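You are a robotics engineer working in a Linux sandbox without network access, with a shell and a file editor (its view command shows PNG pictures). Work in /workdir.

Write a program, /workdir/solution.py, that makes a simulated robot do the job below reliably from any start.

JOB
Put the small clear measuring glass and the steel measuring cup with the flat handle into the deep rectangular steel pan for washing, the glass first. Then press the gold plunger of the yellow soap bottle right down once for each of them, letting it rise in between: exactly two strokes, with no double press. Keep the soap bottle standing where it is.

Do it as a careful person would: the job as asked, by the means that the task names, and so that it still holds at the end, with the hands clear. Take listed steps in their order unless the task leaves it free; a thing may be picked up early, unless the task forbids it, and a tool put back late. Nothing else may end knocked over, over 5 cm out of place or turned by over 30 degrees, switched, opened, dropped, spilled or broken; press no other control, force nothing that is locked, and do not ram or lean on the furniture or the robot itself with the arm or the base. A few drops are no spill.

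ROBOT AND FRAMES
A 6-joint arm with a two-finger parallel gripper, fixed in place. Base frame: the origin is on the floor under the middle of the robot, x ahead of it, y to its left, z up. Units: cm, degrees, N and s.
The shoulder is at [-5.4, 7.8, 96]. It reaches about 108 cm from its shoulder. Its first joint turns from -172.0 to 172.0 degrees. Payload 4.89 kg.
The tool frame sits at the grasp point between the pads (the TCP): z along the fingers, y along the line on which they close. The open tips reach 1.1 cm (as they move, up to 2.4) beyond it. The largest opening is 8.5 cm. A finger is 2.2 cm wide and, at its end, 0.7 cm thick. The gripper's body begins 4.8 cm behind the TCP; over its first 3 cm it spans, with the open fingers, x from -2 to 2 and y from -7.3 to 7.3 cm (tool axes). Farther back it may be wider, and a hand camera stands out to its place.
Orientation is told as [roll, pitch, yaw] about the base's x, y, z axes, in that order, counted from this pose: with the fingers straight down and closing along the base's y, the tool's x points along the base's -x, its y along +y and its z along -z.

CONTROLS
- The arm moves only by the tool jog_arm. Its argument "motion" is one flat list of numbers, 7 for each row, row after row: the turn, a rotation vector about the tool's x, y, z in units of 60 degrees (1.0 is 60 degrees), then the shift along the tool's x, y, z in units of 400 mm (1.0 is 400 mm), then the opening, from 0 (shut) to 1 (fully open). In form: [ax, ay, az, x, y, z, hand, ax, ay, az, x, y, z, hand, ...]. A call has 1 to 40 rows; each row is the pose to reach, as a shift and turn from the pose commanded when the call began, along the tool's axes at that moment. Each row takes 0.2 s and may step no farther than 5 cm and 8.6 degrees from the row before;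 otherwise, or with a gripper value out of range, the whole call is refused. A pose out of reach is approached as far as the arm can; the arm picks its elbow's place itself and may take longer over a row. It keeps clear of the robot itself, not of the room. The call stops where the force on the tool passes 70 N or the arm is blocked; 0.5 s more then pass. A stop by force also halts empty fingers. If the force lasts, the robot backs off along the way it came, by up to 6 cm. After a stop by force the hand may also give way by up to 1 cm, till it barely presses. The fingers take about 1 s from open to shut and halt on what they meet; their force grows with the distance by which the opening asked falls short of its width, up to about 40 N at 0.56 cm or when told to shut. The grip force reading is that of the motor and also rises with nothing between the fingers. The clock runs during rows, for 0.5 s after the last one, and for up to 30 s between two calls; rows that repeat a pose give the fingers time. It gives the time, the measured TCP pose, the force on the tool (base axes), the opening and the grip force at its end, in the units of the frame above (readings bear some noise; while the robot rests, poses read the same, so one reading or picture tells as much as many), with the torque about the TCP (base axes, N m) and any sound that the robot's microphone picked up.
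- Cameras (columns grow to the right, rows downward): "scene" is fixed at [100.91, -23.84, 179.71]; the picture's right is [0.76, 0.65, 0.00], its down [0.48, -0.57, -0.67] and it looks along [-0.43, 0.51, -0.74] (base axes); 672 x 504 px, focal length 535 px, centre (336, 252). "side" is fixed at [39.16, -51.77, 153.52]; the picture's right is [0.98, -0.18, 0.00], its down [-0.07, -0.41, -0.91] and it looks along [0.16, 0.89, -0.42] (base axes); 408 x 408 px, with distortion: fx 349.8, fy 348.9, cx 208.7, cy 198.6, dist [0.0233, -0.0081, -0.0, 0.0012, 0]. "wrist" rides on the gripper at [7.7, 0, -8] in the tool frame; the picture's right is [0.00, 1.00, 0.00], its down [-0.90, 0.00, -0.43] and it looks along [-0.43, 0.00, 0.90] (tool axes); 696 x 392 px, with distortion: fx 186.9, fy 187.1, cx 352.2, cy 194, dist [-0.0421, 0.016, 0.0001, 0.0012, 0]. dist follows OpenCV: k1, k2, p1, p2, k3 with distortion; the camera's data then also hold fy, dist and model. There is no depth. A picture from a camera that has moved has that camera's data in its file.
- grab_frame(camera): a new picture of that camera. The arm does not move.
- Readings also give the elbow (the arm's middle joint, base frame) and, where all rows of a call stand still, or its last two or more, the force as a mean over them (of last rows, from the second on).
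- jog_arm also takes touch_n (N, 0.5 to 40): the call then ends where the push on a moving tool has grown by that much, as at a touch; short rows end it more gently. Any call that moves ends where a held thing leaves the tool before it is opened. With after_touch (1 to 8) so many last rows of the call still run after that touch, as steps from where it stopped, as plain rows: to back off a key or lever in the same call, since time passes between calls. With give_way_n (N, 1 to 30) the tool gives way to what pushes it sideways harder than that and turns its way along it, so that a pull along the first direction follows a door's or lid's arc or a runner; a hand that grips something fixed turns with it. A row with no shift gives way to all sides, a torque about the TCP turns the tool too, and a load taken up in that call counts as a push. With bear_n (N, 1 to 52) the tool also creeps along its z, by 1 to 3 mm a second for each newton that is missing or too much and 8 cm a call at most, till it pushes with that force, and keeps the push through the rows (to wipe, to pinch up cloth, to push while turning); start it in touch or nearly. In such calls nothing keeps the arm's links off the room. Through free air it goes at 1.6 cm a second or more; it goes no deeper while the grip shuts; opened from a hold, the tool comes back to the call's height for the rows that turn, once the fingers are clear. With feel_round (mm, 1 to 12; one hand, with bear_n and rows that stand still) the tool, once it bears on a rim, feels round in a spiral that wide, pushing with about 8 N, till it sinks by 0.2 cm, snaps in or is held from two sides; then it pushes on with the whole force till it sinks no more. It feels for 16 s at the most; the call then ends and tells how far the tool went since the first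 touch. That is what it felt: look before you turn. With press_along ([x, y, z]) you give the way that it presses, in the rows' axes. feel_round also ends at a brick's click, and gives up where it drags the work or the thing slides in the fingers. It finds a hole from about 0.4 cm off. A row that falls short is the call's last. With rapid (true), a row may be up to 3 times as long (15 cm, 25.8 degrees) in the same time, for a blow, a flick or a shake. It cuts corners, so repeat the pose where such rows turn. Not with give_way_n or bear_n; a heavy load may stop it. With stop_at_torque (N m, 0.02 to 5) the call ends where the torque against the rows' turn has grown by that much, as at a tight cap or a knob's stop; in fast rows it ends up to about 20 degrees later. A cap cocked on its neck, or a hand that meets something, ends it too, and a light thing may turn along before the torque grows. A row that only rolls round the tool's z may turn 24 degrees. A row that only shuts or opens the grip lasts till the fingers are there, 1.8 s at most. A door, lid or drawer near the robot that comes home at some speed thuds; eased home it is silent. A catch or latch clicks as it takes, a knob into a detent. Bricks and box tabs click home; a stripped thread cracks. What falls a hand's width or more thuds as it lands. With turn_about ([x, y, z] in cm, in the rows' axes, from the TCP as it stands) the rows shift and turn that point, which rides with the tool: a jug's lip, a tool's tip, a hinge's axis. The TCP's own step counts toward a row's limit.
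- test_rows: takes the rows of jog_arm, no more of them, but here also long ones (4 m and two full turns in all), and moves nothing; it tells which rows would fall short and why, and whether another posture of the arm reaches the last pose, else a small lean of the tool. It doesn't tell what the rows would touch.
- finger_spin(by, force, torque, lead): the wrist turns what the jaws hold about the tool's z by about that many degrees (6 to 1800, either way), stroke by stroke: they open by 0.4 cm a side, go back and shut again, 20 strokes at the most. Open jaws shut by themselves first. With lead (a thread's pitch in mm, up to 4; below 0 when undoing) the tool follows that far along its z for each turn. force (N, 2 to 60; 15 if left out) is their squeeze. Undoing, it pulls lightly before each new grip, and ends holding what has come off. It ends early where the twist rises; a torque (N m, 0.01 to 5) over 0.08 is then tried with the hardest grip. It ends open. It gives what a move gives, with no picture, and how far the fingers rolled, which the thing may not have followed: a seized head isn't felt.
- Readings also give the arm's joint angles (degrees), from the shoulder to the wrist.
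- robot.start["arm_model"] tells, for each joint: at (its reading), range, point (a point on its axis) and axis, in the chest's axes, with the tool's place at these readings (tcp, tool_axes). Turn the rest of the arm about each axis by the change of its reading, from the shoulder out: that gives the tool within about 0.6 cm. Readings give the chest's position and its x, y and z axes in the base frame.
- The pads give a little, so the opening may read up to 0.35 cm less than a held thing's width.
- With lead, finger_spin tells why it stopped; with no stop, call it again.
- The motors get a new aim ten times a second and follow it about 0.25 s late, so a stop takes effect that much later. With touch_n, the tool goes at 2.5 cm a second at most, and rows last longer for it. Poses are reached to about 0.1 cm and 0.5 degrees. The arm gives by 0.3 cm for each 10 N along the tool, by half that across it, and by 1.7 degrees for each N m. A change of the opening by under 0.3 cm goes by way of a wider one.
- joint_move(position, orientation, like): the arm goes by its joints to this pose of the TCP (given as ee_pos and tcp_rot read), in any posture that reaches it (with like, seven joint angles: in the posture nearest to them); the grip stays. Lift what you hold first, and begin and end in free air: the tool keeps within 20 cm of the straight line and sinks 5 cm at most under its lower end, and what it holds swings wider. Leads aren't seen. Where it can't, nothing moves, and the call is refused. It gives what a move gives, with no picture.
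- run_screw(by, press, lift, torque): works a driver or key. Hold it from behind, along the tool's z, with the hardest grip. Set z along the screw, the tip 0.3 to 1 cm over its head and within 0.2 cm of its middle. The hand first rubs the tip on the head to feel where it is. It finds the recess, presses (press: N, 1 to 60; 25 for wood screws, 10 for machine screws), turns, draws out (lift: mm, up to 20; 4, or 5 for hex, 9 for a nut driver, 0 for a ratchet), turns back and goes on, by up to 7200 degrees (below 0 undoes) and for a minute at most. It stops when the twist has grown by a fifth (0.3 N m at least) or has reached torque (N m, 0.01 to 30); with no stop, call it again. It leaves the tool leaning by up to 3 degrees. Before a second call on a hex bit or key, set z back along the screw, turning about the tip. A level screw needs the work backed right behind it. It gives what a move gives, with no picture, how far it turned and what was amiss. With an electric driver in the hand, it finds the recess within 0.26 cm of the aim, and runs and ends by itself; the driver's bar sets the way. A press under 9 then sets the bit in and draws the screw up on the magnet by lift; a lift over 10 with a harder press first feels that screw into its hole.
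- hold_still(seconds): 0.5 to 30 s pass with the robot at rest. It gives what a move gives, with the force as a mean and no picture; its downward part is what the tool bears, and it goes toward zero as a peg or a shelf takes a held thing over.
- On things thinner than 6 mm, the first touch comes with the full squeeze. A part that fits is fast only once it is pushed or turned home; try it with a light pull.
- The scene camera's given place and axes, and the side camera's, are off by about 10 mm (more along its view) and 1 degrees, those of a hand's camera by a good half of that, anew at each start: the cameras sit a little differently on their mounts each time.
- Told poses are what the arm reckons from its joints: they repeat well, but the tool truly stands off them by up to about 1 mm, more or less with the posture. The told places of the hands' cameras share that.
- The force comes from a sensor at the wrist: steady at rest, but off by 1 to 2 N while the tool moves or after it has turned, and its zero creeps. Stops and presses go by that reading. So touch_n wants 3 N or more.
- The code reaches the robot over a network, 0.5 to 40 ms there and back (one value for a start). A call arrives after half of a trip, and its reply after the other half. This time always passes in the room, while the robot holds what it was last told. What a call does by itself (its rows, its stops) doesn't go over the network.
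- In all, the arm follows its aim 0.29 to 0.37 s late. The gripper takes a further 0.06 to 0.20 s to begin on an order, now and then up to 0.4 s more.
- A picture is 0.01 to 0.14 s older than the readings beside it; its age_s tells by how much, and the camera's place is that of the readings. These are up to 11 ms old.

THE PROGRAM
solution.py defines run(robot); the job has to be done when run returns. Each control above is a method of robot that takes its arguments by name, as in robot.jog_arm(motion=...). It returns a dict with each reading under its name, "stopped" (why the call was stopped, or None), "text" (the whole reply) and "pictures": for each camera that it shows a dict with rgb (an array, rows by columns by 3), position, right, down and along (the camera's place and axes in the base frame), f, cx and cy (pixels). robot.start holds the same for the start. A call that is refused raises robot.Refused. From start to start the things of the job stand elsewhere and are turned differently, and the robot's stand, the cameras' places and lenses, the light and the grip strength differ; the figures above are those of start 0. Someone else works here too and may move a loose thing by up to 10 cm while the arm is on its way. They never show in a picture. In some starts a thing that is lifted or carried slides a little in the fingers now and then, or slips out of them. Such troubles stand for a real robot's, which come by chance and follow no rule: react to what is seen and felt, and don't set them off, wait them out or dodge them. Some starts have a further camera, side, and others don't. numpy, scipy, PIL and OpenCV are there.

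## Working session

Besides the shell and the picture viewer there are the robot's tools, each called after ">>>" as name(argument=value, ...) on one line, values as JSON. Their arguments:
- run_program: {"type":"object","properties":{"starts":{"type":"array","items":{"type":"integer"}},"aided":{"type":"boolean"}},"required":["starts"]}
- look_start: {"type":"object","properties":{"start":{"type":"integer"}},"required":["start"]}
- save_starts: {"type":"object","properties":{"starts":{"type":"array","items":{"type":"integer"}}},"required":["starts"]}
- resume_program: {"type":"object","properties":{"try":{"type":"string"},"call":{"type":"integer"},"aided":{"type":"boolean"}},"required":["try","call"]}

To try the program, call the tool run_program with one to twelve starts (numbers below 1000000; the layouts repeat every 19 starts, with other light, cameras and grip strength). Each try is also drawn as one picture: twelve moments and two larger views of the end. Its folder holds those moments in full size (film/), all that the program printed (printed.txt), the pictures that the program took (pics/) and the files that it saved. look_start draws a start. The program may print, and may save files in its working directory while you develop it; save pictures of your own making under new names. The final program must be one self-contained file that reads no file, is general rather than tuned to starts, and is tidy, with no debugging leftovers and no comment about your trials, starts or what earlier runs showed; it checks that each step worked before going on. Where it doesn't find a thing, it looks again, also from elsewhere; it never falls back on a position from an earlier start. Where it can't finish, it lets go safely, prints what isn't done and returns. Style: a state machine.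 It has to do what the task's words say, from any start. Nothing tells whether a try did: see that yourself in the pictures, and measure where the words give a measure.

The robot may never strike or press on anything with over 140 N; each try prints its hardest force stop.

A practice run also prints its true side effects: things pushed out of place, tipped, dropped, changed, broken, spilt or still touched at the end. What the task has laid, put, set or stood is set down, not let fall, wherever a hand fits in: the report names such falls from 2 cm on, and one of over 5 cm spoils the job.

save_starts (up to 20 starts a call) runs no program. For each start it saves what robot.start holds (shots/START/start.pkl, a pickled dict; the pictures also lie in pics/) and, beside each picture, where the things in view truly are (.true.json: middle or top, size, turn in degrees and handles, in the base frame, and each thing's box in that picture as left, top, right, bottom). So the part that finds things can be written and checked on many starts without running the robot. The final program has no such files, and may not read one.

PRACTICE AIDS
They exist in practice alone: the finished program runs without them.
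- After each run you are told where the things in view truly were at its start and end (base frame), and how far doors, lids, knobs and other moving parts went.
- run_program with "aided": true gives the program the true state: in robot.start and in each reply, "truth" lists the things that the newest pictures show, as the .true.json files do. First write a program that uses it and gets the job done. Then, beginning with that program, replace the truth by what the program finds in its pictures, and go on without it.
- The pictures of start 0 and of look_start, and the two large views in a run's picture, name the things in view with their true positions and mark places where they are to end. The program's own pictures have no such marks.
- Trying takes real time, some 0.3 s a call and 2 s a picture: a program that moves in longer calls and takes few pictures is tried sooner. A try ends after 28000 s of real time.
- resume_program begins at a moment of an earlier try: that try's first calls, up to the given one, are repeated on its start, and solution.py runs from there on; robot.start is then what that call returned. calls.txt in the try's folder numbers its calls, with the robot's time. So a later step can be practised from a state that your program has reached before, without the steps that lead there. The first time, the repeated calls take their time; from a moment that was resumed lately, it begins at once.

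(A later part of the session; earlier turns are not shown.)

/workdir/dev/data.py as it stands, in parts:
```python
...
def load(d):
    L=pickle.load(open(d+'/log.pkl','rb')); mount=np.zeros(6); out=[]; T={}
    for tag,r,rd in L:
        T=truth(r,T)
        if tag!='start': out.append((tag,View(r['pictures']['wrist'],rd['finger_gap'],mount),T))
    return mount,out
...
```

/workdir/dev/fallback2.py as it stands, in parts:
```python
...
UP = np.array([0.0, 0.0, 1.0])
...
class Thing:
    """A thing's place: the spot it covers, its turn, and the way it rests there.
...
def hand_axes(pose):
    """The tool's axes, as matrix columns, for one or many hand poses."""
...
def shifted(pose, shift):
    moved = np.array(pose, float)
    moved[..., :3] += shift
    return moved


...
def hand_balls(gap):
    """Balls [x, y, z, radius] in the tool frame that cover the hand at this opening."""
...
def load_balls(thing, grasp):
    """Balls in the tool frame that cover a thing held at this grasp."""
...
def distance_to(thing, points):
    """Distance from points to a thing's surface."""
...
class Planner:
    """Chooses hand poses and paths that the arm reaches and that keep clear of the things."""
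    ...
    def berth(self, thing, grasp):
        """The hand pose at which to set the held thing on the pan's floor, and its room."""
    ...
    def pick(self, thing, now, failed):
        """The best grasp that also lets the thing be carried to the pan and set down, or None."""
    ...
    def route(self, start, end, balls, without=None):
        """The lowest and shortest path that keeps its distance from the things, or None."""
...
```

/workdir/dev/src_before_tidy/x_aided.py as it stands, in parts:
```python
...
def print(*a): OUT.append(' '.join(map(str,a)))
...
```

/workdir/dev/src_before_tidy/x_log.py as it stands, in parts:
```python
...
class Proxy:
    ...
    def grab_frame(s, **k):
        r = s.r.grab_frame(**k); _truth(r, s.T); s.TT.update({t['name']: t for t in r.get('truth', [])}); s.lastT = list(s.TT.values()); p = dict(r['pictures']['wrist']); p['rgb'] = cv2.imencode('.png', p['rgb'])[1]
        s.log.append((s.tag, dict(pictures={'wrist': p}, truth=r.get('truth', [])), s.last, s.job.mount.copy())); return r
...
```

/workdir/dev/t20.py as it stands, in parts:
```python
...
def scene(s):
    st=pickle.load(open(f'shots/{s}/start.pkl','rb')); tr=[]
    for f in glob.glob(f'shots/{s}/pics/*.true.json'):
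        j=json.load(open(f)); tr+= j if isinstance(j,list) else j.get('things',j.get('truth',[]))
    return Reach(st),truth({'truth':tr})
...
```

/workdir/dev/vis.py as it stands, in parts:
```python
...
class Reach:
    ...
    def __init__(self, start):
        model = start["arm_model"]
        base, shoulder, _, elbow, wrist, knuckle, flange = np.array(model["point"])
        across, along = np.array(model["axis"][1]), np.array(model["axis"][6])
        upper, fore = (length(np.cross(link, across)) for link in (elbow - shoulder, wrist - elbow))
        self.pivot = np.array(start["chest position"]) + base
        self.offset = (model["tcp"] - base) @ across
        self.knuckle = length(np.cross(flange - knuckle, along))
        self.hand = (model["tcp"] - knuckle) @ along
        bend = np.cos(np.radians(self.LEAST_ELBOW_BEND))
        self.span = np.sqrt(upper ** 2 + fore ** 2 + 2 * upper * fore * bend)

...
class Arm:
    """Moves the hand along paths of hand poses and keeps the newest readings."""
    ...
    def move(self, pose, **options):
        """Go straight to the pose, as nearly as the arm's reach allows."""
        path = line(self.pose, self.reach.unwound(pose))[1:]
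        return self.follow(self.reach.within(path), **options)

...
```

>>> run_program(starts=[110,111,112,113,114,115,116,117,118,119,120,121])

```text
start 110: the program ran to its end; ended at 186 s after 85 calls; force stops 0; side effects: none; picture: runs/018_start110/film.png
truly, at the start (base frame, cm): measuring glass middle [80.0, 26.6, 98.2], turned -4.0 degrees; steel pan middle [53.0, 55.9, 99.0], turned -45.0 degrees; measuring cup middle [83.3, 43.5, 96.6], turned 142.0 degrees; soap pump middle [63.9, 52.4, 110.8], slid to -0.0 (shut 0.0, open 1.2)
truly, at the end (base frame, cm): measuring glass middle [49.8, 63.3, 98.6], turned 25.0 degrees; steel pan middle [53.0, 55.9, 99.0], turned -45.0 degrees; measuring cup middle [53.1, 55.4, 97.0], turned 38.0 degrees; soap pump middle [63.9, 52.4, 110.8], slid to -0.0 (shut 0.0, open 1.2); soap bottle middle [64.7, 52.7, 101.3], turned -45.0 degrees
truly, parts that move: soap pump slides from 0 (shut) to 12 (open) mm: -0 at the start, -0 to 12 on the way, -0 at the end; kitchen scale tare button slides from 0 (shut) to 2 (open) mm: -0 at the start, -0 to -0 on the way, -0 at the end; front right hob knob turns from 0 (shut) to 240 (open) degrees: 0 at the start, 0 to 0 on the way, 0 at the end; front left hob knob turns from 0 (shut) to 240 (open) degrees: 0 at the start, 0 to 0 on the way, 0 at the end; rear left hob knob turns from 0 (shut) to 240 (open) degrees: 0 at the start, 0 to 0 on the way, 0 at the end; utensil drawer slides from 0 (shut) to 340 (open) mm: 0 at the start, 0 to 0 on the way, 0 at the end; rear right hob knob turns from 0 (shut) to 240 (open) degrees: 0 at the start, 0 to 0 on the way, 0 at the end
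Done.

start 111: the program ran to its end; ended at 178 s after 81 calls; force stops 0; side effects: none; picture: runs/018_start111/film.png
truly, at the start (base frame, cm): measuring glass middle [80.9, 6.1, 98.2], turned -1.0 degrees; steel pan middle [67.9, 41.0, 99.0], turned -45.0 degrees; measuring cup middle [89.2, 22.8, 96.6], turned 45.0 degrees; soap pump middle [78.8, 37.6, 110.8], slid to -0.0 (shut 0.0, open 1.2)
truly, at the end (base frame, cm): measuring glass middle [66.9, 48.5, 98.6], turned 29.0 degrees; steel pan middle [67.9, 41.0, 99.0], turned -45.0 degrees; measuring cup middle [69.7, 36.5, 97.0], turned -50.0 degrees; soap pump middle [78.7, 37.6, 110.8], slid to -0.0 (shut 0.0, open 1.2); soap bottle middle [79.5, 37.9, 101.3], turned -45.0 degrees; front right hob knob middle [99.5, 38.5, 95.6], turned to 0.0 degrees (shut 0.0, open 240.0); front left hob knob middle [105.3, 44.0, 95.6], turned to 0.0 degrees (shut 0.0, open 240.0); butter dish middle [98.7, 59.2, 96.8], turned -45.0 degrees
truly, parts that move: soap pump slides from 0 (shut) to 12 (open) mm: -0 at the start, -0 to 12 on the way, -0 at the end; front right hob knob turns from 0 (shut) to 240 (open) degrees: 0 at the start, 0 to 0 on the way, 0 at the end; front left hob knob turns from 0 (shut) to 240 (open) degrees: 0 at the start, 0 to 0 on the way, 0 at the end; rear left hob knob turns from 0 (shut) to 240 (open) degrees: 0 at the start, 0 to 0 on the way, 0 at the end
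Done.

start 112: the program ran to its end; ended at 185 s after 82 calls; force stops 0; side effects: none; picture: runs/018_start112/film.png
truly, at the start (base frame, cm): measuring glass middle [87.3, -9.4, 98.2], turned 115.0 degrees; steel pan middle [47.9, 40.8, 99.0], turned -45.0 degrees; measuring cup middle [73.5, 26.2, 96.6], turned 171.0 degrees; soap pump middle [58.8, 37.4, 110.8], slid to -0.0 (shut 0.0, open 1.2)
truly, at the end (base frame, cm): measuring glass middle [44.7, 48.2, 98.6], turned 84.0 degrees; steel pan middle [47.9, 40.8, 99.0], turned -45.0 degrees; measuring cup middle [49.6, 40.7, 97.0], turned 50.0 degrees; soap pump middle [58.8, 37.4, 110.8], slid to -0.0 (shut 0.0, open 1.2); soap bottle middle [59.5, 37.6, 101.3], turned -45.0 degrees
truly, parts that move: soap pump slides from 0 (shut) to 12 (open) mm: -0 at the start, -0 to 12 on the way, -0 at the end; front right hob knob turns from 0 (shut) to 240 (open) degrees: 0 at the start, 0 to 0 on the way, 0 at the end; utensil drawer slides from 0 (shut) to 340 (open) mm: 0 at the start, 0 to 0 on the way, 0 at the end; front left hob knob turns from 0 (shut) to 240 (open) degrees: 0 at the start, 0 to 0 on the way, 0 at the end; rear left hob knob turns from 0 (shut) to 240 (open) degrees: 0 at the start, 0 to 0 on the way, 0 at the end
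Done.

start 113: the program ran to its end; ended at 182 s after 83 calls; force stops 0; side effects: none; picture: runs/018_start113/film.png
truly, at the start (base frame, cm): measuring glass middle [79.8, 4.0, 98.2], turned 71.0 degrees; steel pan middle [55.2, 46.6, 99.0], turned -45.0 degrees; measuring cup middle [66.9, 23.2, 96.6], turned -134.0 degrees; soap pump middle [66.1, 43.2, 110.8], slid to -0.0 (shut 0.0, open 1.2)
truly, at the end (base frame, cm): measuring glass middle [53.9, 54.0, 98.6], turned 106.0 degrees; steel pan middle [55.2, 46.6, 99.0], turned -45.0 degrees; measuring cup middle [53.1, 43.2, 97.0], turned -32.0 degrees; soap pump middle [66.1, 43.2, 110.8], slid to -0.0 (shut 0.0, open 1.2); soap bottle middle [66.9, 43.4, 101.3], turned -45.0 degrees; front right hob knob middle [96.0, 35.0, 95.6], turned to 0.0 degrees (shut 0.0, open 240.0)
truly, parts that move: soap pump slides from 0 (shut) to 12 (open) mm: -0 at the start, -0 to 12 on the way, -0 at the end; front right hob knob turns from 0 (shut) to 240 (open) degrees: 0 at the start, 0 to 0 on the way, 0 at the end; front left hob knob turns from 0 (shut) to 240 (open) degrees: 0 at the start, 0 to 0 on the way, 0 at the end; utensil drawer slides from 0 (shut) to 340 (open) mm: 0 at the start, 0 to 0 on the way, 0 at the end
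Done.

start 114: the program ran to its end; ended at 183 s after 81 calls; force stops 0; side effects: none; picture: runs/018_start114/film.png
truly, at the start (base frame, cm): measuring glass middle [81.5, 3.9, 98.2], turned -167.0 degrees; steel pan middle [58.2, 50.7, 99.0], turned -45.0 degrees; measuring cup middle [71.5, 25.7, 96.6], turned -38.0 degrees; soap pump middle [69.1, 47.2, 110.8], slid to -0.0 (shut 0.0, open 1.2)
truly, at the end (base frame, cm): measuring glass middle [57.3, 58.1, 98.6], turned -133.0 degrees; steel pan middle [58.2, 50.7, 99.0], turned -45.0 degrees; measuring cup middle [56.1, 49.2, 97.0], turned 134.0 degrees; soap pump middle [69.1, 47.2, 110.8], slid to -0.0 (shut 0.0, open 1.2); soap bottle middle [69.9, 47.5, 101.3], turned -45.0 degrees
truly, parts that move: soap pump slides from 0 (shut) to 12 (open) mm: -0 at the start, -0 to 12 on the way, -0 at the end; front right hob knob turns from 0 (shut) to 240 (open) degrees: 0 at the start, 0 to 0 on the way, 0 at the end; utensil drawer slides from 0 (shut) to 340 (open) mm: 0 at the start, 0 to 0 on the way, 0 at the end; front left hob knob turns from 0 (shut) to 240 (open) degrees: 0 at the start, 0 to 0 on the way, 0 at the end
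Done.

start 115: the program ran to its end; ended at 206 s after 90 calls; force stops 0; side effects: none; picture: runs/018_start115/film.png
truly, at the start (base frame, cm): measuring glass middle [59.0, 21.9, 98.2], turned -150.0 degrees; steel pan middle [55.6, 55.6, 99.0], turned -45.0 degrees; measuring cup middle [72.5, 27.9, 96.6], turned -45.0 degrees; soap pump middle [66.5, 52.1, 110.8], slid to -0.0 (shut 0.0, open 1.2)
truly, at the end (base frame, cm): measuring glass middle [52.5, 63.0, 98.6], turned -130.0 degrees; steel pan middle [55.6, 55.6, 99.0], turned -45.0 degrees; measuring cup middle [57.3, 51.3, 97.0], turned -50.0 degrees; soap pump middle [66.4, 52.1, 110.8], slid to -0.0 (shut 0.0, open 1.2); soap bottle middle [67.2, 52.4, 101.3], turned -45.0 degrees; butter dish middle [95.1, 55.7, 96.8], turned -45.0 degrees
truly, parts that move: soap pump slides from 0 (shut) to 12 (open) mm: -0 at the start, -0 to 12 on the way, -0 at the end; front right hob knob turns from 0 (shut) to 240 (open) degrees: 0 at the start, 0 to 0 on the way, 0 at the end; kitchen scale tare button slides from 0 (shut) to 2 (open) mm: -0 at the start, -0 to -0 on the way, -0 at the end; utensil drawer slides from 0 (shut) to 340 (open) mm: 0 at the start, 0 to 0 on the way, 0 at the end; front left hob knob turns from 0 (shut) to 240 (open) degrees: 0 at the start, 0 to 0 on the way, 0 at the end
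Done.

start 116: the program ran to its end; ended at 268 s after 116 calls; force stops 0; side effects: none; picture: runs/018_start116/film.png
truly, at the start (base frame, cm): measuring glass middle [89.5, 4.1, 98.2], turned -65.0 degrees; steel pan middle [48.3, 53.5, 99.0], turned -45.0 degrees; measuring cup middle [72.1, 26.1, 96.6], turned -76.0 degrees; soap pump middle [59.2, 50.1, 110.8], slid to -0.0 (shut 0.0, open 1.2)
truly, at the end (base frame, cm): measuring glass middle [45.0, 60.9, 98.6], turned -98.0 degrees; steel pan middle [48.3, 53.5, 99.0], turned -45.0 degrees; measuring cup middle [43.3, 54.7, 97.0], turned 150.0 degrees; soap pump middle [59.2, 50.1, 110.8], slid to -0.0 (shut 0.0, open 1.2); soap bottle middle [59.9, 50.4, 101.3], turned -45.0 degrees
truly, parts that move: soap pump slides from 0 (shut) to 12 (open) mm: -0 at the start, -0 to 12 on the way, -0 at the end; front right hob knob turns from 0 (shut) to 240 (open) degrees: 0 at the start, 0 to 0 on the way, 0 at the end; front left hob knob turns from 0 (shut) to 240 (open) degrees: 0 at the start, 0 to 0 on the way, 0 at the end; kitchen scale tare button slides from 0 (shut) to 2 (open) mm: -0 at the start, -0 to -0 on the way, -0 at the end
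Setback in carry: stopped in row 7: the held thing left the tool; the commanded pose is now the measured one
Setback in carry: stopped in row 10: the held thing left the tool; the commanded pose is now the measured one
Done.

start 117: the program ran to its end; ended at 185 s after 80 calls; force stops 0; side effects: none; picture: runs/018_start117/film.png
truly, at the start (base frame, cm): measuring glass middle [99.2, 8.2, 98.2], turned -110.0 degrees; steel pan middle [53.9, 46.8, 99.0], turned -45.0 degrees; measuring cup middle [78.9, 27.1, 96.6], turned -4.0 degrees; soap pump middle [64.8, 43.4, 110.8], slid to -0.0 (shut 0.0, open 1.2); soap bottle middle [65.5, 43.7, 101.3], turned -45.0 degrees
truly, at the end (base frame, cm): measuring glass middle [52.9, 54.2, 98.6], turned -70.0 degrees; steel pan middle [53.9, 46.8, 99.0], turned -45.0 degrees; measuring cup middle [55.2, 42.2, 97.0], turned -58.0 degrees; soap pump middle [64.8, 43.4, 110.8], slid to -0.0 (shut 0.0, open 1.2); soap bottle middle [65.5, 43.6, 101.3], turned -45.0 degrees
truly, parts that move: soap pump slides from 0 (shut) to 12 (open) mm: -0 at the start, -0 to 12 on the way, -0 at the end; front right hob knob turns from 0 (shut) to 240 (open) degrees: 0 at the start, 0 to 0 on the way, 0 at the end; front left hob knob turns from 0 (shut) to 240 (open) degrees: 0 at the start, 0 to 0 on the way, 0 at the end; kitchen scale tare button slides from 0 (shut) to 2 (open) mm: -0 at the start, -0 to -0 on the way, -0 at the end
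Done.

start 118: the program ran to its end; ended at 185 s after 82 calls; force stops 0; side effects: none; picture: runs/018_start118/film.png
truly, at the start (base frame, cm): measuring glass middle [94.5, 9.9, 98.2], turned -96.0 degrees; steel pan middle [59.2, 42.6, 99.0], turned -45.0 degrees; measuring cup middle [80.6, 24.4, 96.6], turned 45.0 degrees; soap pump middle [70.1, 39.1, 110.8], slid to -0.0 (shut 0.0, open 1.2)
truly, at the end (base frame, cm): measuring glass middle [57.2, 51.2, 98.6], turned -56.0 degrees; steel pan middle [59.2, 42.6, 99.0], turned -45.0 degrees; measuring cup middle [60.0, 39.1, 97.0], turned -50.0 degrees; soap pump middle [70.1, 39.1, 110.8], slid to -0.0 (shut 0.0, open 1.2); soap bottle middle [70.9, 39.4, 101.3], turned -45.0 degrees; front right hob knob middle [92.4, 38.5, 95.6], turned to 0.0 degrees (shut 0.0, open 240.0); front left hob knob middle [98.2, 44.0, 95.6], turned to 0.0 degrees (shut 0.0, open 240.0); butter dish middle [91.6, 59.2, 96.8], turned -45.0 degrees
truly, parts that move: soap pump slides from 0 (shut) to 12 (open) mm: -0 at the start, -0 to 12 on the way, -0 at the end; front right hob knob turns from 0 (shut) to 240 (open) degrees: 0 at the start, 0 to 0 on the way, 0 at the end; front left hob knob turns from 0 (shut) to 240 (open) degrees: 0 at the start, 0 to 0 on the way, 0 at the end; rear left hob knob turns from 0 (shut) to 240 (open) degrees: 0 at the start, 0 to 0 on the way, 0 at the end
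Done.

start 119: the program ran to its end; ended at 180 s after 82 calls; force stops 0; side effects: none; picture: runs/018_start119/film.png
truly, at the start (base frame, cm): measuring glass middle [96.7, 23.6, 98.2], turned -31.0 degrees; steel pan middle [64.9, 51.1, 99.0], turned -45.0 degrees; measuring cup middle [86.3, 32.9, 96.6], turned 45.0 degrees; soap pump middle [75.8, 47.6, 110.8], slid to -0.0 (shut 0.0, open 1.2)
truly, at the end (base frame, cm): measuring glass middle [64.0, 58.5, 98.6], turned -1.0 degrees; steel pan middle [64.9, 51.1, 99.0], turned -45.0 degrees; measuring cup middle [66.3, 46.4, 97.0], turned -59.0 degrees; soap pump middle [75.8, 47.6, 110.8], slid to -0.0 (shut 0.0, open 1.2); soap bottle middle [76.5, 47.9, 101.3], turned -45.0 degrees; front right hob knob middle [103.1, 42.0, 95.6], turned to 0.0 degrees (shut 0.0, open 240.0)
truly, parts that move: soap pump slides from 0 (shut) to 12 (open) mm: -0 at the start, -0 to 12 on the way, -0 at the end; front right hob knob turns from 0 (shut) to 240 (open) degrees: 0 at the start, 0 to 0 on the way, 0 at the end; front left hob knob turns from 0 (shut) to 240 (open) degrees: 0 at the start, 0 to 0 on the way, 0 at the end; rear left hob knob turns from 0 (shut) to 240 (open) degrees: 0 at the start, 0 to 0 on the way, 0 at the end
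Done.

start 120: the program ran to its end; ended at 184 s after 80 calls; force stops 0; side effects: none; picture: runs/018_start120/film.png
truly, at the start (base frame, cm): measuring glass middle [88.2, 2.3, 98.2], turned 20.0 degrees; steel pan middle [44.0, 51.1, 99.0], turned -45.0 degrees; measuring cup middle [64.1, 33.9, 96.6], turned 30.0 degrees; soap pump middle [54.9, 47.6, 110.8], slid to -0.0 (shut 0.0, open 1.2)
truly, at the end (base frame, cm): measuring glass middle [40.8, 58.6, 98.6], turned 48.0 degrees; steel pan middle [44.0, 51.1, 99.0], turned -45.0 degrees; measuring cup middle [42.2, 46.0, 97.0], turned -69.0 degrees; soap pump middle [54.9, 47.6, 110.8], slid to -0.0 (shut 0.0, open 1.2); soap bottle middle [55.6, 47.9, 101.3], turned -45.0 degrees
truly, parts that move: soap pump slides from 0 (shut) to 12 (open) mm: -0 at the start, -0 to 12 on the way, -0 at the end; front right hob knob turns from 0 (shut) to 240 (open) degrees: 0 at the start, 0 to 0 on the way, 0 at the end; front left hob knob turns from 0 (shut) to 240 (open) degrees: 0 at the start, 0 to 0 on the way, 0 at the end; kitchen scale tare button slides from 0 (shut) to 2 (open) mm: -0 at the start, -0 to -0 on the way, -0 at the end; utensil drawer slides from 0 (shut) to 340 (open) mm: 0 at the start, 0 to 0 on the way, 0 at the end
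Done.

start 121: the program ran to its end; ended at 353 s after 150 calls; force stops 0; side effects: soap bottle tipped; picture: runs/018_start121/film.png
truly, at the start (base frame, cm): measuring glass middle [78.8, 12.3, 98.2], turned 94.0 degrees; steel pan middle [68.4, 47.6, 99.0], turned -45.0 degrees; measuring cup middle [89.7, 29.4, 96.6], turned 45.0 degrees; soap pump middle [79.3, 44.2, 110.8], slid to -0.0 (shut 0.0, open 1.2)
truly, at the end (base frame, cm): measuring glass middle [64.2, 53.9, 98.6], turned 134.0 degrees; steel pan middle [68.4, 47.6, 99.0], turned -45.0 degrees; measuring cup middle [68.2, 49.3, 97.0], turned 60.0 degrees; soap pump middle [69.6, 58.5, 96.7], slid to -0.0 (shut 0.0, open 1.2); soap bottle middle [76.1, 51.5, 96.8], turned 38.0 degrees; front right hob knob middle [103.1, 42.0, 95.6], turned to 0.0 degrees (shut 0.0, open 240.0); front left hob knob middle [108.8, 47.6, 95.6], turned to 0.0 degrees (shut 0.0, open 240.0)
truly, parts that move: soap pump slides from 0 (shut) to 12 (open) mm: -0 at the start, -0 to -0 on the way, -0 at the end; front right hob knob turns from 0 (shut) to 240 (open) degrees: 0 at the start, 0 to 0 on the way, 0 at the end; front left hob knob turns from 0 (shut) to 240 (open) degrees: 0 at the start, 0 to 0 on the way, 0 at the end; rear left hob knob turns from 0 (shut) to 240 (open) degrees: 0 at the start, 0 to 0 on the way, 0 at the end
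Not done: 0 of the 2 soap strokes are made
```

View /workdir/runs/018_start121/film.png

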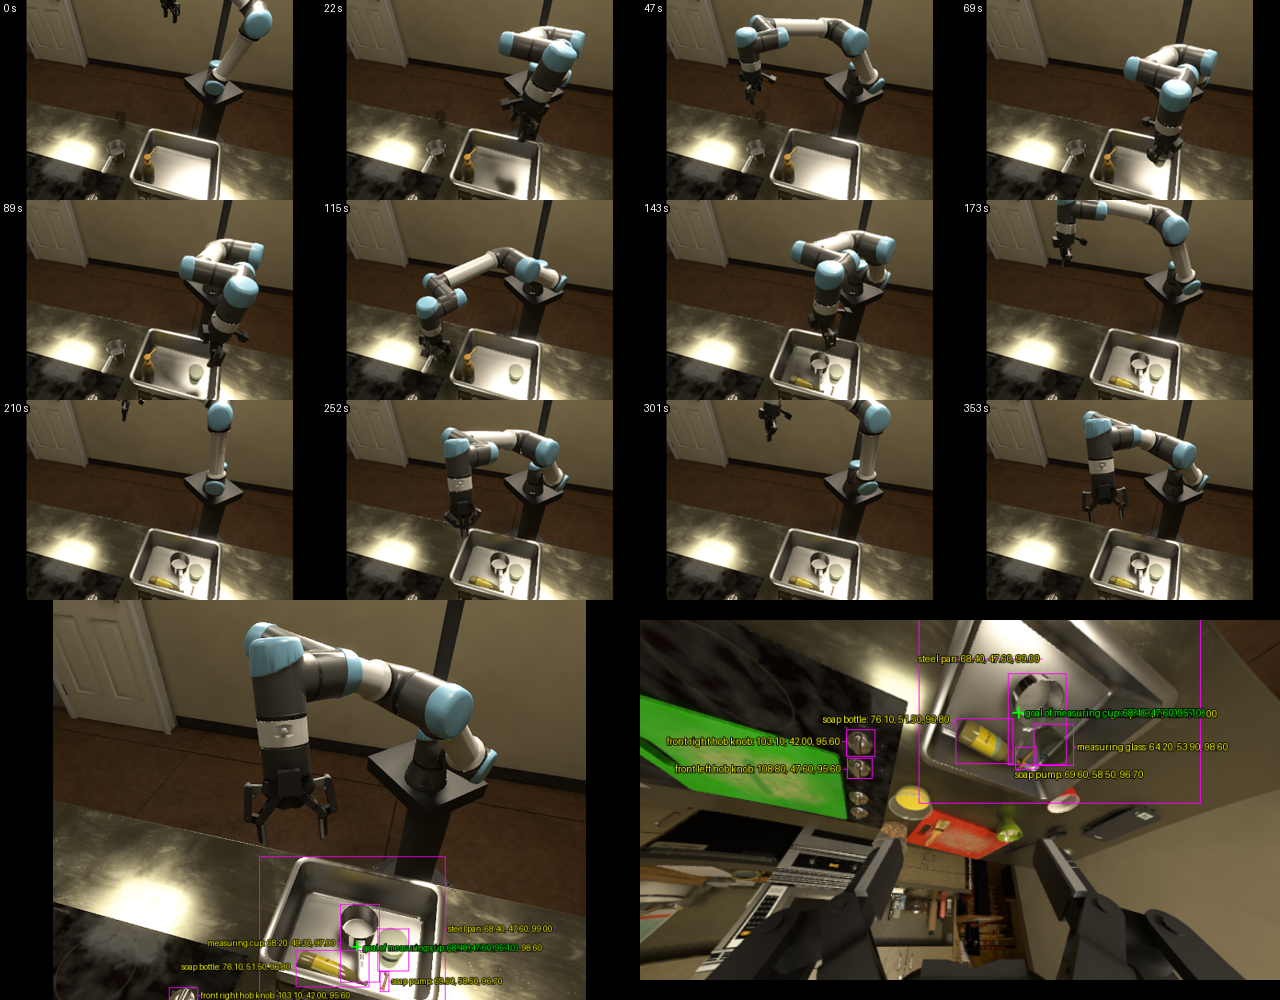

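```bash
cd /workdir && sed -n 1,70p runs/018_start121/calls.txt | awk '{printf "%s %s %s; ", $1,$2,substr($4,1,4)}'; echo; ls runs/018_start121/pics | head -60 | tr '\n' ' '
```

```text
1 3.9 jog_; 2 3.9 grab; 3 7.2 jog_; 4 7.2 grab; 5 10.6 jog_; 6 10.6 grab; 7 13.8 jog_; 8 13.9 grab; 9 21.6 jog_; 10 21.7 grab; 11 28.5 jog_; 12 28.6 grab; 13 35.2 jog_; 14 36.5 jog_; 15 36.5 grab; 16 47.3 jog_; 17 47.4 grab; 18 52.4 jog_; 19 52.5 grab; 20 55.1 jog_; 21 55.1 grab; 22 59.1 jog_; 23 59.1 grab; 24 62.2 jog_; 25 63.5 jog_; 26 69.3 jog_; 27 69.3 grab; 28 75.8 jog_; 29 79.3 jog_; 30 80.9 jog_; 31 84.0 jog_; 32 84.0 grab; 33 88.9 jog_; 34 88.9 grab; 35 93.8 jog_; 36 93.8 grab; 37 97.9 jog_; 38 97.9 grab; 39 105.8 jog_; 40 111.0 jog_; 41 111.0 grab; 42 115.0 jog_; 43 115.0 grab; 44 117.7 jog_; 45 118.9 jog_; 46 124.7 jog_; 47 124.7 grab; 48 130.6 jog_; 49 131.6 jog_; 50 134.1 jog_; 51 135.7 jog_; 52 142.6 jog_; 53 142.6 grab; 54 147.9 jog_; 55 147.9 grab; 56 150.7 jog_; 57 153.6 jog_; 58 153.6 grab; 59 158.1 jog_; 60 158.1 grab; 61 162.9 jog_; 62 162.9 grab; 63 166.2 jog_; 64 166.2 grab; 65 169.5 jog_; 66 169.5 grab; 67 172.8 jog_; 68 172.8 grab; 69 176.3 jog_; 70 176.3 grab; 
000_scene.json 000_scene.png 000_side.json 000_side.png 000_wrist.json 000_wrist.png 002_wrist.json 002_wrist.png 005_wrist.json 005_wrist.png 007_wrist.json 007_wrist.png 010_wrist.json 010_wrist.png 013_wrist.json 013_wrist.png 016_wrist.json 016_wrist.png 020_wrist.json 020_wrist.png 023_wrist.json 023_wrist.png 026_wrist.json 026_wrist.png 028_wrist.json 028_wrist.png 031_wrist.json 031_wrist.png 036_wrist.json 036_wrist.png 043_wrist.json 043_wrist.png 046_wrist.json 046_wrist.png 048_wrist.json 048_wrist.png 051_wrist.json 051_wrist.png 055_wrist.json 055_wrist.png 058_wrist.json 058_wrist.png 063_wrist.json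 063_wrist.png 071_wrist.json 071_wrist.png 073_wrist.json 073_wrist.png 077_wrist.json 077_wrist.png 079_wrist.json 079_wrist.png 082_wrist.json 082_wrist.png 084_wrist.json 084_wrist.png 086_wrist.json 086_wrist.png 089_wrist.json 089_wrist.png 
```

```bash
cd /workdir && python3 - <<'E'
import cv2, numpy as np
ims=[cv2.imread(f'runs/018_start121/pics/{n}_wrist.png') for n in ('055','058','063','071')]
cv2.imwrite('pics/a.png', np.vstack([np.hstack(ims[:2]),np.hstack(ims[2:])]))
import json
for n in ('055','058','063','071'):
    j=json.load(open(f'runs/018_start121/pics/{n}_wrist.json')); print(n, j['position'], j['right'], j['along'])
E
```

```text
055 [92.07, 31.9, 111.24] [0.7052, -0.709, -0.0005] [-0.3065, -0.3043, -0.9019]
058 [92.06, 31.94, 104.19] [0.7049, -0.7093, 0.0069] [-0.3012, -0.3081, -0.9024]
063 [70.09, 52.24, 118.16] [0.866, -0.5001, -0.0001] [-0.2145, -0.3711, -0.9035]
071 [58.72, 46.96, 123.36] [0.1766, 0.9843, -0.0023] [0.4231, -0.0781, -0.9027]
```

View /workdir/pics/a.png

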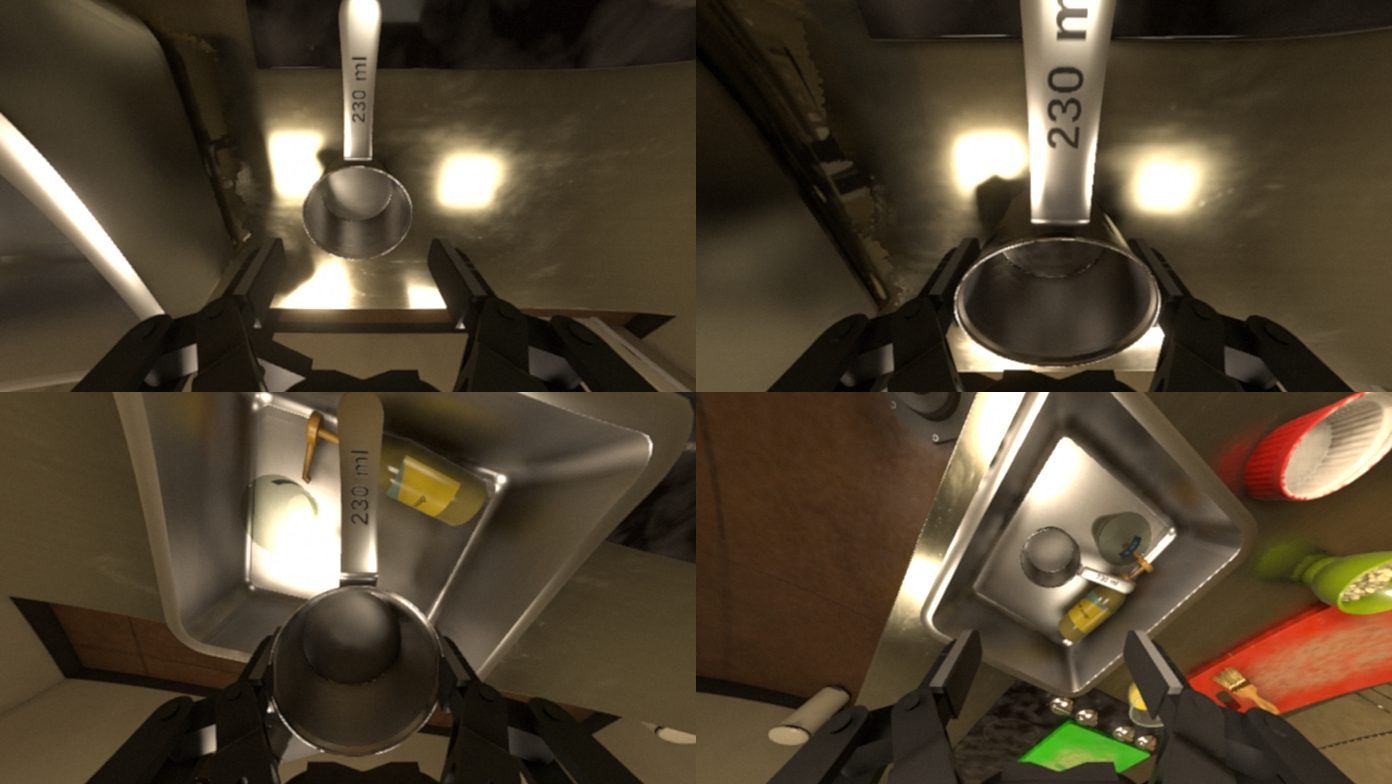

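```bash
cd /workdir && ls runs/017_start102/pics | grep png | tr '\n' ' ' | cut -c1-600; python3 - <<'E'
import cv2, numpy as np, sys, pickle, json, glob
sys.path.insert(0,'dev')
from vis import *
fs=sorted(glob.glob('runs/017_start102/pics/*_wrist.png'))
for f in fs[16:24]:
    j=json.load(open(f[:-3]+'json')); print(f[-13:], j['position'])
sts=sorted(glob.glob('shots/*/start.pkl')); print(len(sts), sts[:3])
E
cat dev/t20.py | head -40
```

```text
000_scene.png 000_side.png 000_wrist.png 002_wrist.png 005_wrist.png 007_wrist.png 010_wrist.png 013_wrist.png 016_wrist.png 019_wrist.png 022_wrist.png 025_wrist.png 027_wrist.png 030_wrist.png 035_wrist.png 042_wrist.png 045_wrist.png 047_wrist.png 050_wrist.png 054_wrist.png 057_wrist.png 062_wrist.png 069_wrist.png 071_wrist.png 075_wrist.png 077_wrist.png 080_wrist.png 093_wrist.png 
050_wrist.png [81.59, 12.96, 119.88]
054_wrist.png [92.17, 31.6, 111.28]
057_wrist.png [92.14, 31.6, 104.3]
062_wrist.png [70.16, 51.87, 118.17]
069_wrist.png [58.66, 46.82, 123.25]
071_wrist.png [66.35, 37.64, 123.34]
075_wrist.png [75.26, 30.86, 124.75]
077_wrist.png [65.98, 46.81, 124.66]
20 ['shots/0/start.pkl', 'shots/1/start.pkl', 'shots/10/start.pkl']
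from data import *
import json
np.set_printoptions(suppress=True,precision=1,linewidth=200)
def scene(s):
    st=pickle.load(open(f'shots/{s}/start.pkl','rb')); tr=[]
    for f in glob.glob(f'shots/{s}/pics/*.true.json'):
        j=json.load(open(f)); tr+= j if isinstance(j,list) else j.get('things',j.get('truth',[]))
    return Reach(st),truth({'truth':tr})
def cases(kind,rest,lo,hi,n=1,seed=0):
    rng=np.random.default_rng(seed)
    for s in list(range(19))*n:
        reach,T=scene(s)
        for _ in range(3000):
            at=T['pan'].at+np.r_[rng.uniform(-45,45,2),0]; rim=beyond_rim(T['pan'].to_own(at))
            if not lo<rim<hi or (at[0]+at[1])*.707<58 or (rim>0 and bearing(at)>bearing(T['pan'].at)) or length(at[:2]-(6,0))>97: continue
            t=Thing(kind,at+PAN_FLOOR*UP*(rim<0),rng.uniform(-180,180),rest)
            g=np.r_[at,0,0]; B=load_balls(t,g); P=at+B[:,:3]@hand_axes(g).T
            things={k:T[k] for k in('pan','bottle')}
            if kind=='glass': things['cup']=T['cup']
            else: things['glass']=Thing('glass',T['pan'].to_base(np.r_[np.sign(T['pan'].to_own(T['bottle'].at)[:2])*(-7.5,4.5),.4]))
            if min((distance_to(o,P)-B[:,3]).min() for o in things.values())>-0.2: break
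        else: continue
        things[kind]=t; yield s,rim,t,Planner(reach,things)
if __name__=='__main__':
  for kind,rest in(('glass','upright'),('cup','upright'),('glass','lying')):
    for s,rim,t,P in cases(kind,rest,2,9):
        now=np.r_[t.at,200,0]
        if P.pick(t,now,[]) is not None: continue
        G=P.grasps(t,now,[]); nb=sum(P.berth(t,g)[0] is not None for g in G[:12])
        print(kind,rest,s,'rim %.1f'%rim,'own',P.things['pan'].to_own(t.at)[:2],'yaw %.0f'%wrap(t.yaw+45),'r %.0f'%length(t.at[:2]-(6,0)),'dcup %.0f'%length(t.at-P.things['cup'].at),'grasps',len(G),G[:3,3:].ravel(),'berths',nb)
```

```bash
cd /workdir && cat > dev/t22.py <<'E'
from t20 import *
reach,T=scene(7)
things={k:T[k] for k in('pan','bottle','cup')}
things['glass']=Thing('glass',np.array([64.2,53.9,94.4]))
P=Planner(reach,things); cup=things['cup']; print(cup, things['bottle'])
g=P.pick(cup,np.r_[cup.at,200,0],[]); print(g)
b,room=P.berth(cup,g); print(b,room)
balls=np.vstack([hand_balls(7.8),load_balls(cup,g)])
path=P.route(shifted(g,2*UP),shifted(b,13.5*UP),balls,'cup')
for p in path:
    pts=p[:3]+balls[:,:3]@hand_axes(p).T
    d=distance_to(things['bottle'],pts)-balls[:,3]
    print(p, 'bottle %.1f'%d.min(), d.argmin(), len(balls), 'pan %.1f'%(distance_to(things['pan'],pts)-balls[:,3]).min())
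ims=[cv2.imread(f) for f in ('runs/017_start102/pics/062_wrist.png','runs/018_start121/pics/063_wrist.png')]
cv2.imwrite('pics/a.png', np.hstack(ims))
E
python3 dev/t22.py
```

```text
Thing(kind='cup', at=array([86.6, 26.3, 94. ]), yaw=45.0, rest='upright', score=0) Thing(kind='bottle', at=array([80. , 44.4, 94.4]), yaw=0.0, rest='upright', score=0.0)
[86.6 26.3 96.3 45.   0. ]
[66.3 45.5 96.7 60.   0. ] 1.7638678469717817
[ 86.6  26.3 100.6  45.    0. ] bottle 7.9 17 50 pan 4.9
[ 86.6  26.3 102.8  45.    0. ] bottle 7.7 17 50 pan 5.4
[ 86.3  26.2 105.1  45.    0. ] bottle 7.7 17 50 pan 6.4
[ 85.3  25.9 107.4  45.    0. ] bottle 8.3 15 50 pan 6.7
[ 84.2  25.5 109.7  45.    0. ] bottle 8.8 15 50 pan 7.4
[ 83.1  25.2 111.9  45.    0. ] bottle 9.8 15 50 pan 8.6
[ 81.8  24.7 114.2  45.    0. ] bottle 10.6 49 50 pan 10.1
[ 81.4  26.  114.2  46.1   0. ] bottle 9.4 49 50 pan 9.6
[ 80.9  27.2 114.2  47.1   0. ] bottle 8.3 49 50 pan 9.1
[ 80.4  28.5 114.2  48.2   0. ] bottle 7.1 49 50 pan 8.6
[ 78.5  29.3 114.2  49.3   0. ] bottle 5.7 49 50 pan 8.0
[ 76.4  30.  114.2  50.4   0. ] bottle 4.8 49 50 pan 7.9
[ 74.4  30.8 114.2  51.4   0. ] bottle 4.6 49 50 pan 7.9
[ 72.3  31.5 114.2  52.5   0. ] bottle 4.6 49 50 pan 7.9
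[ 71.5  33.5 114.2  53.6   0. ] bottle 4.6 48 50 pan 7.9
[ 70.6  35.5 114.2  54.6   0. ] bottle 4.6 48 50 pan 8.3
[ 69.7  37.5 114.2  55.7   0. ] bottle 4.3 29 50 pan 8.5
[ 68.9  39.5 114.2  56.8   0. ] bottle 4.0 36 50 pan 8.9
[ 68.   41.5 114.2  57.9   0. ] bottle 4.1 36 50 pan 9.2
[ 67.1  43.5 114.2  58.9   0. ] bottle 4.1 22 50 pan 9.6
[ 66.3  45.5 114.2  60.    0. ] bottle 4.5 22 50 pan 10.1
[ 66.3  45.5 112.2  60.    0. ] bottle 4.2 22 50 pan 8.6
[ 66.3  45.5 110.2  60.    0. ] bottle 3.4 25 50 pan 7.2
```

View /workdir/pics/a.png

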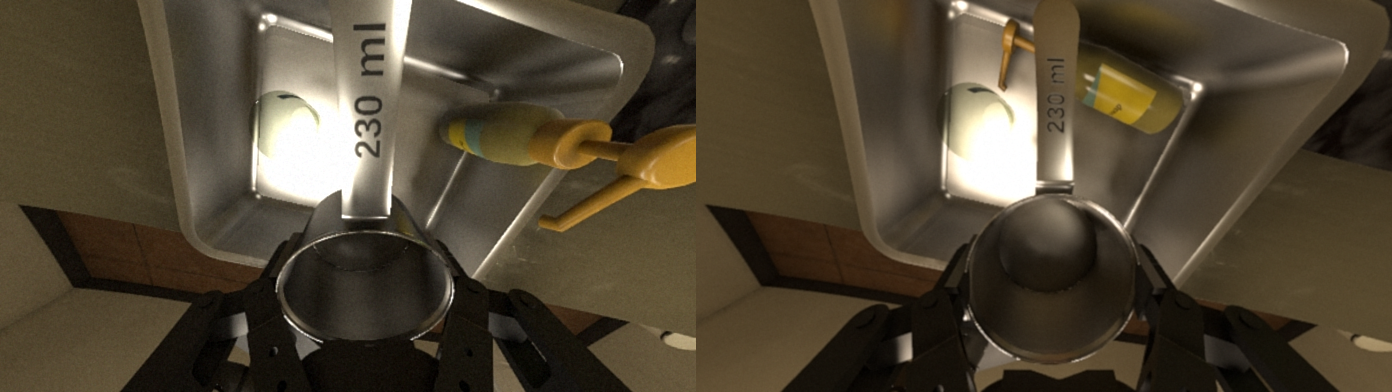

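```bash
cd /workdir && cat dev/vis.py > solution.py && cat >> solution.py <<'E'

def run(robot):
    import pickle
    st = dict(robot.start)
    s0 = {"arm_model": ARM, "chest position": st["chest position"]}
    class P:
        start = {**st, **s0}
        def __getattr__(s, n): return getattr(robot, n)
    arm = Arm(P()); arm.opening = 0.0
    path = np.array([[86.6,26.3,102.8,45,0],[85.3,25.9,107.4,45,0],[83.1,25.2,111.9,45,0],[81.8,24.7,114.2,45,0],[80.4,28.5,114.2,48.2,0],[76.4,30,114.2,50.4,0],[72.3,31.5,114.2,52.5,0],[70.6,35.5,114.2,54.6,0],[68.9,39.5,114.2,56.8,0],[66.3,45.5,114.2,60,0]])
    def show():
        r = robot.grab_frame(camera='wrist'); a = arm.reading
        T = {t['name']: t for t in r['truth']}
        c = T.get('measuring cup', {}); b = T.get('soap bottle', {})
        print(a['time_s'], arm.position, a['finger_gap'], a['grasp_force'], a['torque'], 'cup', c.get('tilt'), np.round(np.array(c.get('centre', [0,0,0])) - arm.position, 1), 'bottle', b.get('tilt'), T.get('soap pump', {}).get('centre'))
    show()
    for p in path:
        arm.move(p); show()
    for k in range(5):
        arm.move(shifted(path[-1], (0, -6, 6))); show(); arm.move(shifted(path[-1], (0, 0, 6))); show()
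E
python3 - <<'E'
import pickle, numpy as np
m=pickle.load(open('/workdir/shots/7/start.pkl','rb'))['arm_model']
m={k:(np.array(v).tolist() if not isinstance(v,str) else v) for k,v in m.items()}
open('/workdir/solution.py','a').write('\nARM = '+repr(m)+'\n')
E
```

```text
(no output)
```

>>> resume_program(try="018_start121", call=45, aided=true)

```text
start 121: the program ran to its end; ended at 151 s after 41 calls; force stops 0; side effects: soap bottle tipped; measuring cup is still touched; picture: runs/019_start121/film.png
truly, at the start (base frame, cm): measuring glass middle [78.8, 12.3, 98.2], turned 94.0 degrees; steel pan middle [68.4, 47.6, 99.0], turned -45.0 degrees; measuring cup middle [89.7, 29.4, 96.6], turned 45.0 degrees; soap pump middle [79.3, 44.2, 110.8], slid to -0.0 (shut 0.0, open 1.2)
truly, at the end (base frame, cm): measuring glass middle [63.8, 53.8, 98.6], turned 137.0 degrees; steel pan middle [68.4, 47.6, 99.0], turned -45.0 degrees; measuring cup middle [67.9, 48.5, 117.7], turned 60.0 degrees; soap pump middle [68.5, 57.6, 96.4], slid to -0.0 (shut 0.0, open 1.2); soap bottle middle [75.0, 50.6, 96.8], turned -141.0 degrees; ramekin middle [59.9, 77.3, 96.3], turned -45.0 degrees; front right hob knob middle [103.1, 42.0, 95.6], turned to 0.0 degrees (shut 0.0, open 240.0)
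truly, parts that move: soap pump slides from 0 (shut) to 12 (open) mm: -0 at the start, -0 to -0 on the way, -0 at the end; front right hob knob turns from 0 (shut) to 240 (open) degrees: 0 at the start, 0 to 0 on the way, 0 at the end; front left hob knob turns from 0 (shut) to 240 (open) degrees: 0 at the start, 0 to 0 on the way, 0 at the end
118.9 [86.7  26.4  98.31] 7.72 22.9 [0.03, -0.06, 0.01] cup 18 [ 2.4  2.6 -2.1] bottle 0 [79.3, 44.2, 110.8]
120.4 [ 86.53  26.27 102.8 ] 7.72 23.0 [0.1, 0.01, 0.0] cup 18 [ 2.4  2.5 -2.1] bottle 0 [79.3, 44.2, 110.8]
121.9 [ 85.32  25.91 107.33] 7.72 22.4 [0.04, -0.01, 0.02] cup 18 [ 2.4  2.6 -2. ] bottle 0 [79.3, 44.2, 110.8]
123.6 [ 83.07  25.18 111.95] 7.72 22.7 [0.03, -0.11, 0.01] cup 21 [ 2.3  2.5 -2.4] bottle 0 [79.3, 44.2, 110.8]
125.0 [ 81.77  24.73 114.21] 7.72 23.3 [0.0, 0.07, 0.0] cup 21 [ 2.3  2.6 -2.3] bottle 0 [79.3, 44.2, 110.8]
126.5 [ 80.45  28.46 114.19] 7.72 22.6 [0.1, -0.07, 0.02] cup 21 [ 2.1  2.6 -2.3] bottle 0 [79.3, 44.2, 110.8]
128.0 [ 76.37  30.03 114.2 ] 7.72 23.0 [0.05, -0.02, 0.03] cup 21 [ 2.   2.8 -2.3] bottle 0 [79.3, 44.2, 110.8]
129.5 [ 72.27  31.47 114.16] 7.72 23.1 [0.15, -0.05, 0.02] cup 21 [ 1.9  2.8 -2.4] bottle 0 [79.3, 44.2, 110.8]
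130.9 [ 70.66  35.56 114.25] 7.72 22.7 [0.08, 0.01, 0.02] cup 21 [ 1.8  2.8 -2.2] bottle 8 [78.3, 46.3, 110.9]
132.4 [ 68.87  39.44 114.19] 7.72 22.8 [0.2, -0.03, 0.02] cup 21 [ 1.7  3.  -2.4] bottle 90 [68.5, 57.6, 96.4]
134.1 [ 66.27  45.53 114.2 ] 7.72 23.1 [0.07, -0.12, 0.03] cup 23 [ 1.6  3.1 -2.4] bottle 90 [68.5, 57.6, 96.4]
136.0 [ 66.39  39.53 120.23] 7.72 23.0 [-0.02, -0.03, 0.03] cup 23 [ 1.6  3.1 -2.4] bottle 90 [68.5, 57.6, 96.4]
137.6 [ 66.24  45.51 120.12] 7.72 22.8 [0.06, -0.05, 0.03] cup 23 [ 1.6  3.  -2.4] bottle 90 [68.5, 57.6, 96.4]
139.3 [ 66.28  39.5  120.25] 7.72 22.8 [0.01, -0.1, 0.02] cup 23 [ 1.6  3.  -2.5] bottle 90 [68.5, 57.6, 96.4]
141.0 [ 66.34  45.47 120.18] 7.72 22.9 [0.09, -0.08, 0.02] cup 23 [ 1.6  3.  -2.5] bottle 90 [68.5, 57.6, 96.4]
142.7 [ 66.33  39.54 120.2 ] 7.72 23.1 [-0.04, -0.09, 0.02] cup 23 [ 1.6  3.1 -2.4] bottle 90 [68.5, 57.6, 96.4]
144.4 [ 66.35  45.47 120.21] 7.72 22.4 [0.04, -0.01, 0.02] cup 23 [ 1.7  3.  -2.4] bottle 90 [68.5, 57.6, 96.4]
146.0 [ 66.27  39.52 120.21] 7.72 22.6 [0.06, -0.05, 0.05] cup 23 [ 1.6  3.  -2.5] bottle 90 [68.5, 57.6, 96.4]
147.7 [ 66.26  45.47 120.14] 7.72 23.0 [0.05, -0.08, 0.03] cup 23 [ 1.6  3.  -2.4] bottle 90 [68.5, 57.6, 96.4]
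149.4 [ 66.35  39.54 120.26] 7.72 22.5 [-0.07, -0.07, 0.03] cup 23 [ 1.6  3.1 -2.5] bottle 90 [68.5, 57.6, 96.4]
151.1 [ 66.31  45.48 120.19] 7.72 22.7 [-0.06, -0.01, 0.02] cup 23 [ 1.6  3.  -2.5] bottle 90 [68.5, 57.6, 96.4]
```

```bash
cd /workdir && cat > dev/t23.py <<'E'
import pickle,glob,numpy as np
for f in sorted(glob.glob('runs/*/log2.pkl')):
    L=pickle.load(open(f,'rb')); o=[]
    for e in L:
        if e[0]=='carry':
            last=e[2]; T={t['name']:t for t in e[1]['truth']}
            k='measuring cup' if last['finger_gap']>6.8 else 'measuring glass'
            if k in T:
                d=np.array(T[k]['centre'])-last['ee_pos']
                o.append(f"{k[10:13]} F{last['grasp_force']:.0f} t{T[k]['tilt']} dz{d[2]:.1f}")
    if o: print(f[5:-9],' | '.join(o))
E
python3 dev/t23.py
cat > solution.py <<'E'
import numpy as np
from scipy.spatial.transform import Rotation
def run(robot):
    s = robot.start
    ax = Rotation.from_euler('xyz', s['tcp_rot'], degrees=True).as_matrix() @ np.diag([-1., 1, -1])
    up = np.array([0, 0, 1.]) @ ax
    def show(a):
        r = robot.grab_frame(camera='wrist')
        c = {t['name']: t for t in r['truth']}.get('measuring cup', {})
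        print(a['time_s'], a['ee_pos'], a['finger_gap'], a['grasp_force'], 'cup', c.get('tilt'), np.round(np.array(c.get('centre', [0,0,0])) - a['ee_pos'], 1))
    show(s); show(robot.hold_still(seconds=1.0))
    for d in (.3, .3, .4, .5, .5, 1, 2, 2, 3, 3):
        show(robot.jog_arm(motion=[0, 0, 0, *(up * d / 40), 0]))
    show(robot.hold_still(seconds=5.0))
E
```

```text
008_start11 gla F29 t0 dz-1.6 | cup F32 t17 dz-2.1
008_start12 gla F26 t1 dz-3.8 | cup F25 t1 dz0.3
009_start13 gla F24 t0 dz-1.6 | cup F23 t5 dz0.2
009_start14 gla F39 t0 dz-1.6 | cup F41 t0 dz0.3
009_start15 gla F38 t0 dz-1.5
009_start16 gla F31 t0 dz-1.5 | cup F32 t0 dz0.3
009_start17 gla F21 t1 dz-1.5 | cup F23 t1 dz0.3
009_start18 gla F40 t0 dz-1.6 | cup F41 t0 dz0.3
009_start21 gla F28 t0 dz-1.6 | cup F30 t0 dz0.4
009_start25 gla F22 t0 dz-1.5 | cup F26 t0 dz0.2
010_start15 gla F40 t83 dz-0.2
010_start2 gla F23 t83 dz-0.1 | cup F22 t0 dz0.3
010_start4 gla F23 t24 dz-5.7 | gla F24 t83 dz-0.3
012_start38 gla F37 t0 dz-3.7 | cup F34 t19 dz-1.9
012_start45 gla F35 t0 dz-1.5 | cup F36 t1 dz0.3
012_start46 gla F33 t0 dz-1.6 | cup F35 t0 dz0.4
012_start47 gla F36 t0 dz-1.7 | cup F37 t0 dz0.3
012_start48 gla F31 t6 dz-5.4 | cup F30 t1 dz0.2
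012_start57 gla F23 t0 dz-1.5 | cup F25 t0 dz0.1
012_start76 gla F19 t0 dz-1.6 | cup F21 t0 dz0.2
012_start95 gla F23 t0 dz-1.6 | cup F23 t1 dz0.1
014_start13 gla F22 t0 dz-1.4 | cup F26 t179 dz-0.5
014_start17 gla F20 t1 dz-1.4 | cup F24 t0 dz0.3
014_start2 gla F20 t0 dz-1.5 | cup F21 t0 dz0.2
014_start7 gla F27 t83 dz-0.1
015_start14 gla F37 t83 dz-0.4
015_start15 gla F38 t0 dz-1.7 | cup F39 t0 dz0.3
015_start18 gla F40 t1 dz-1.7 | cup F41 t0 dz0.2
015_start3 gla F26 t3 dz-1.5 | cup F26 t0 dz0.3
015_start7 gla F28 t0 dz-1.6
015_start9 gla F30 t83 dz-0.1 | cup F27 t78 dz0.2
```

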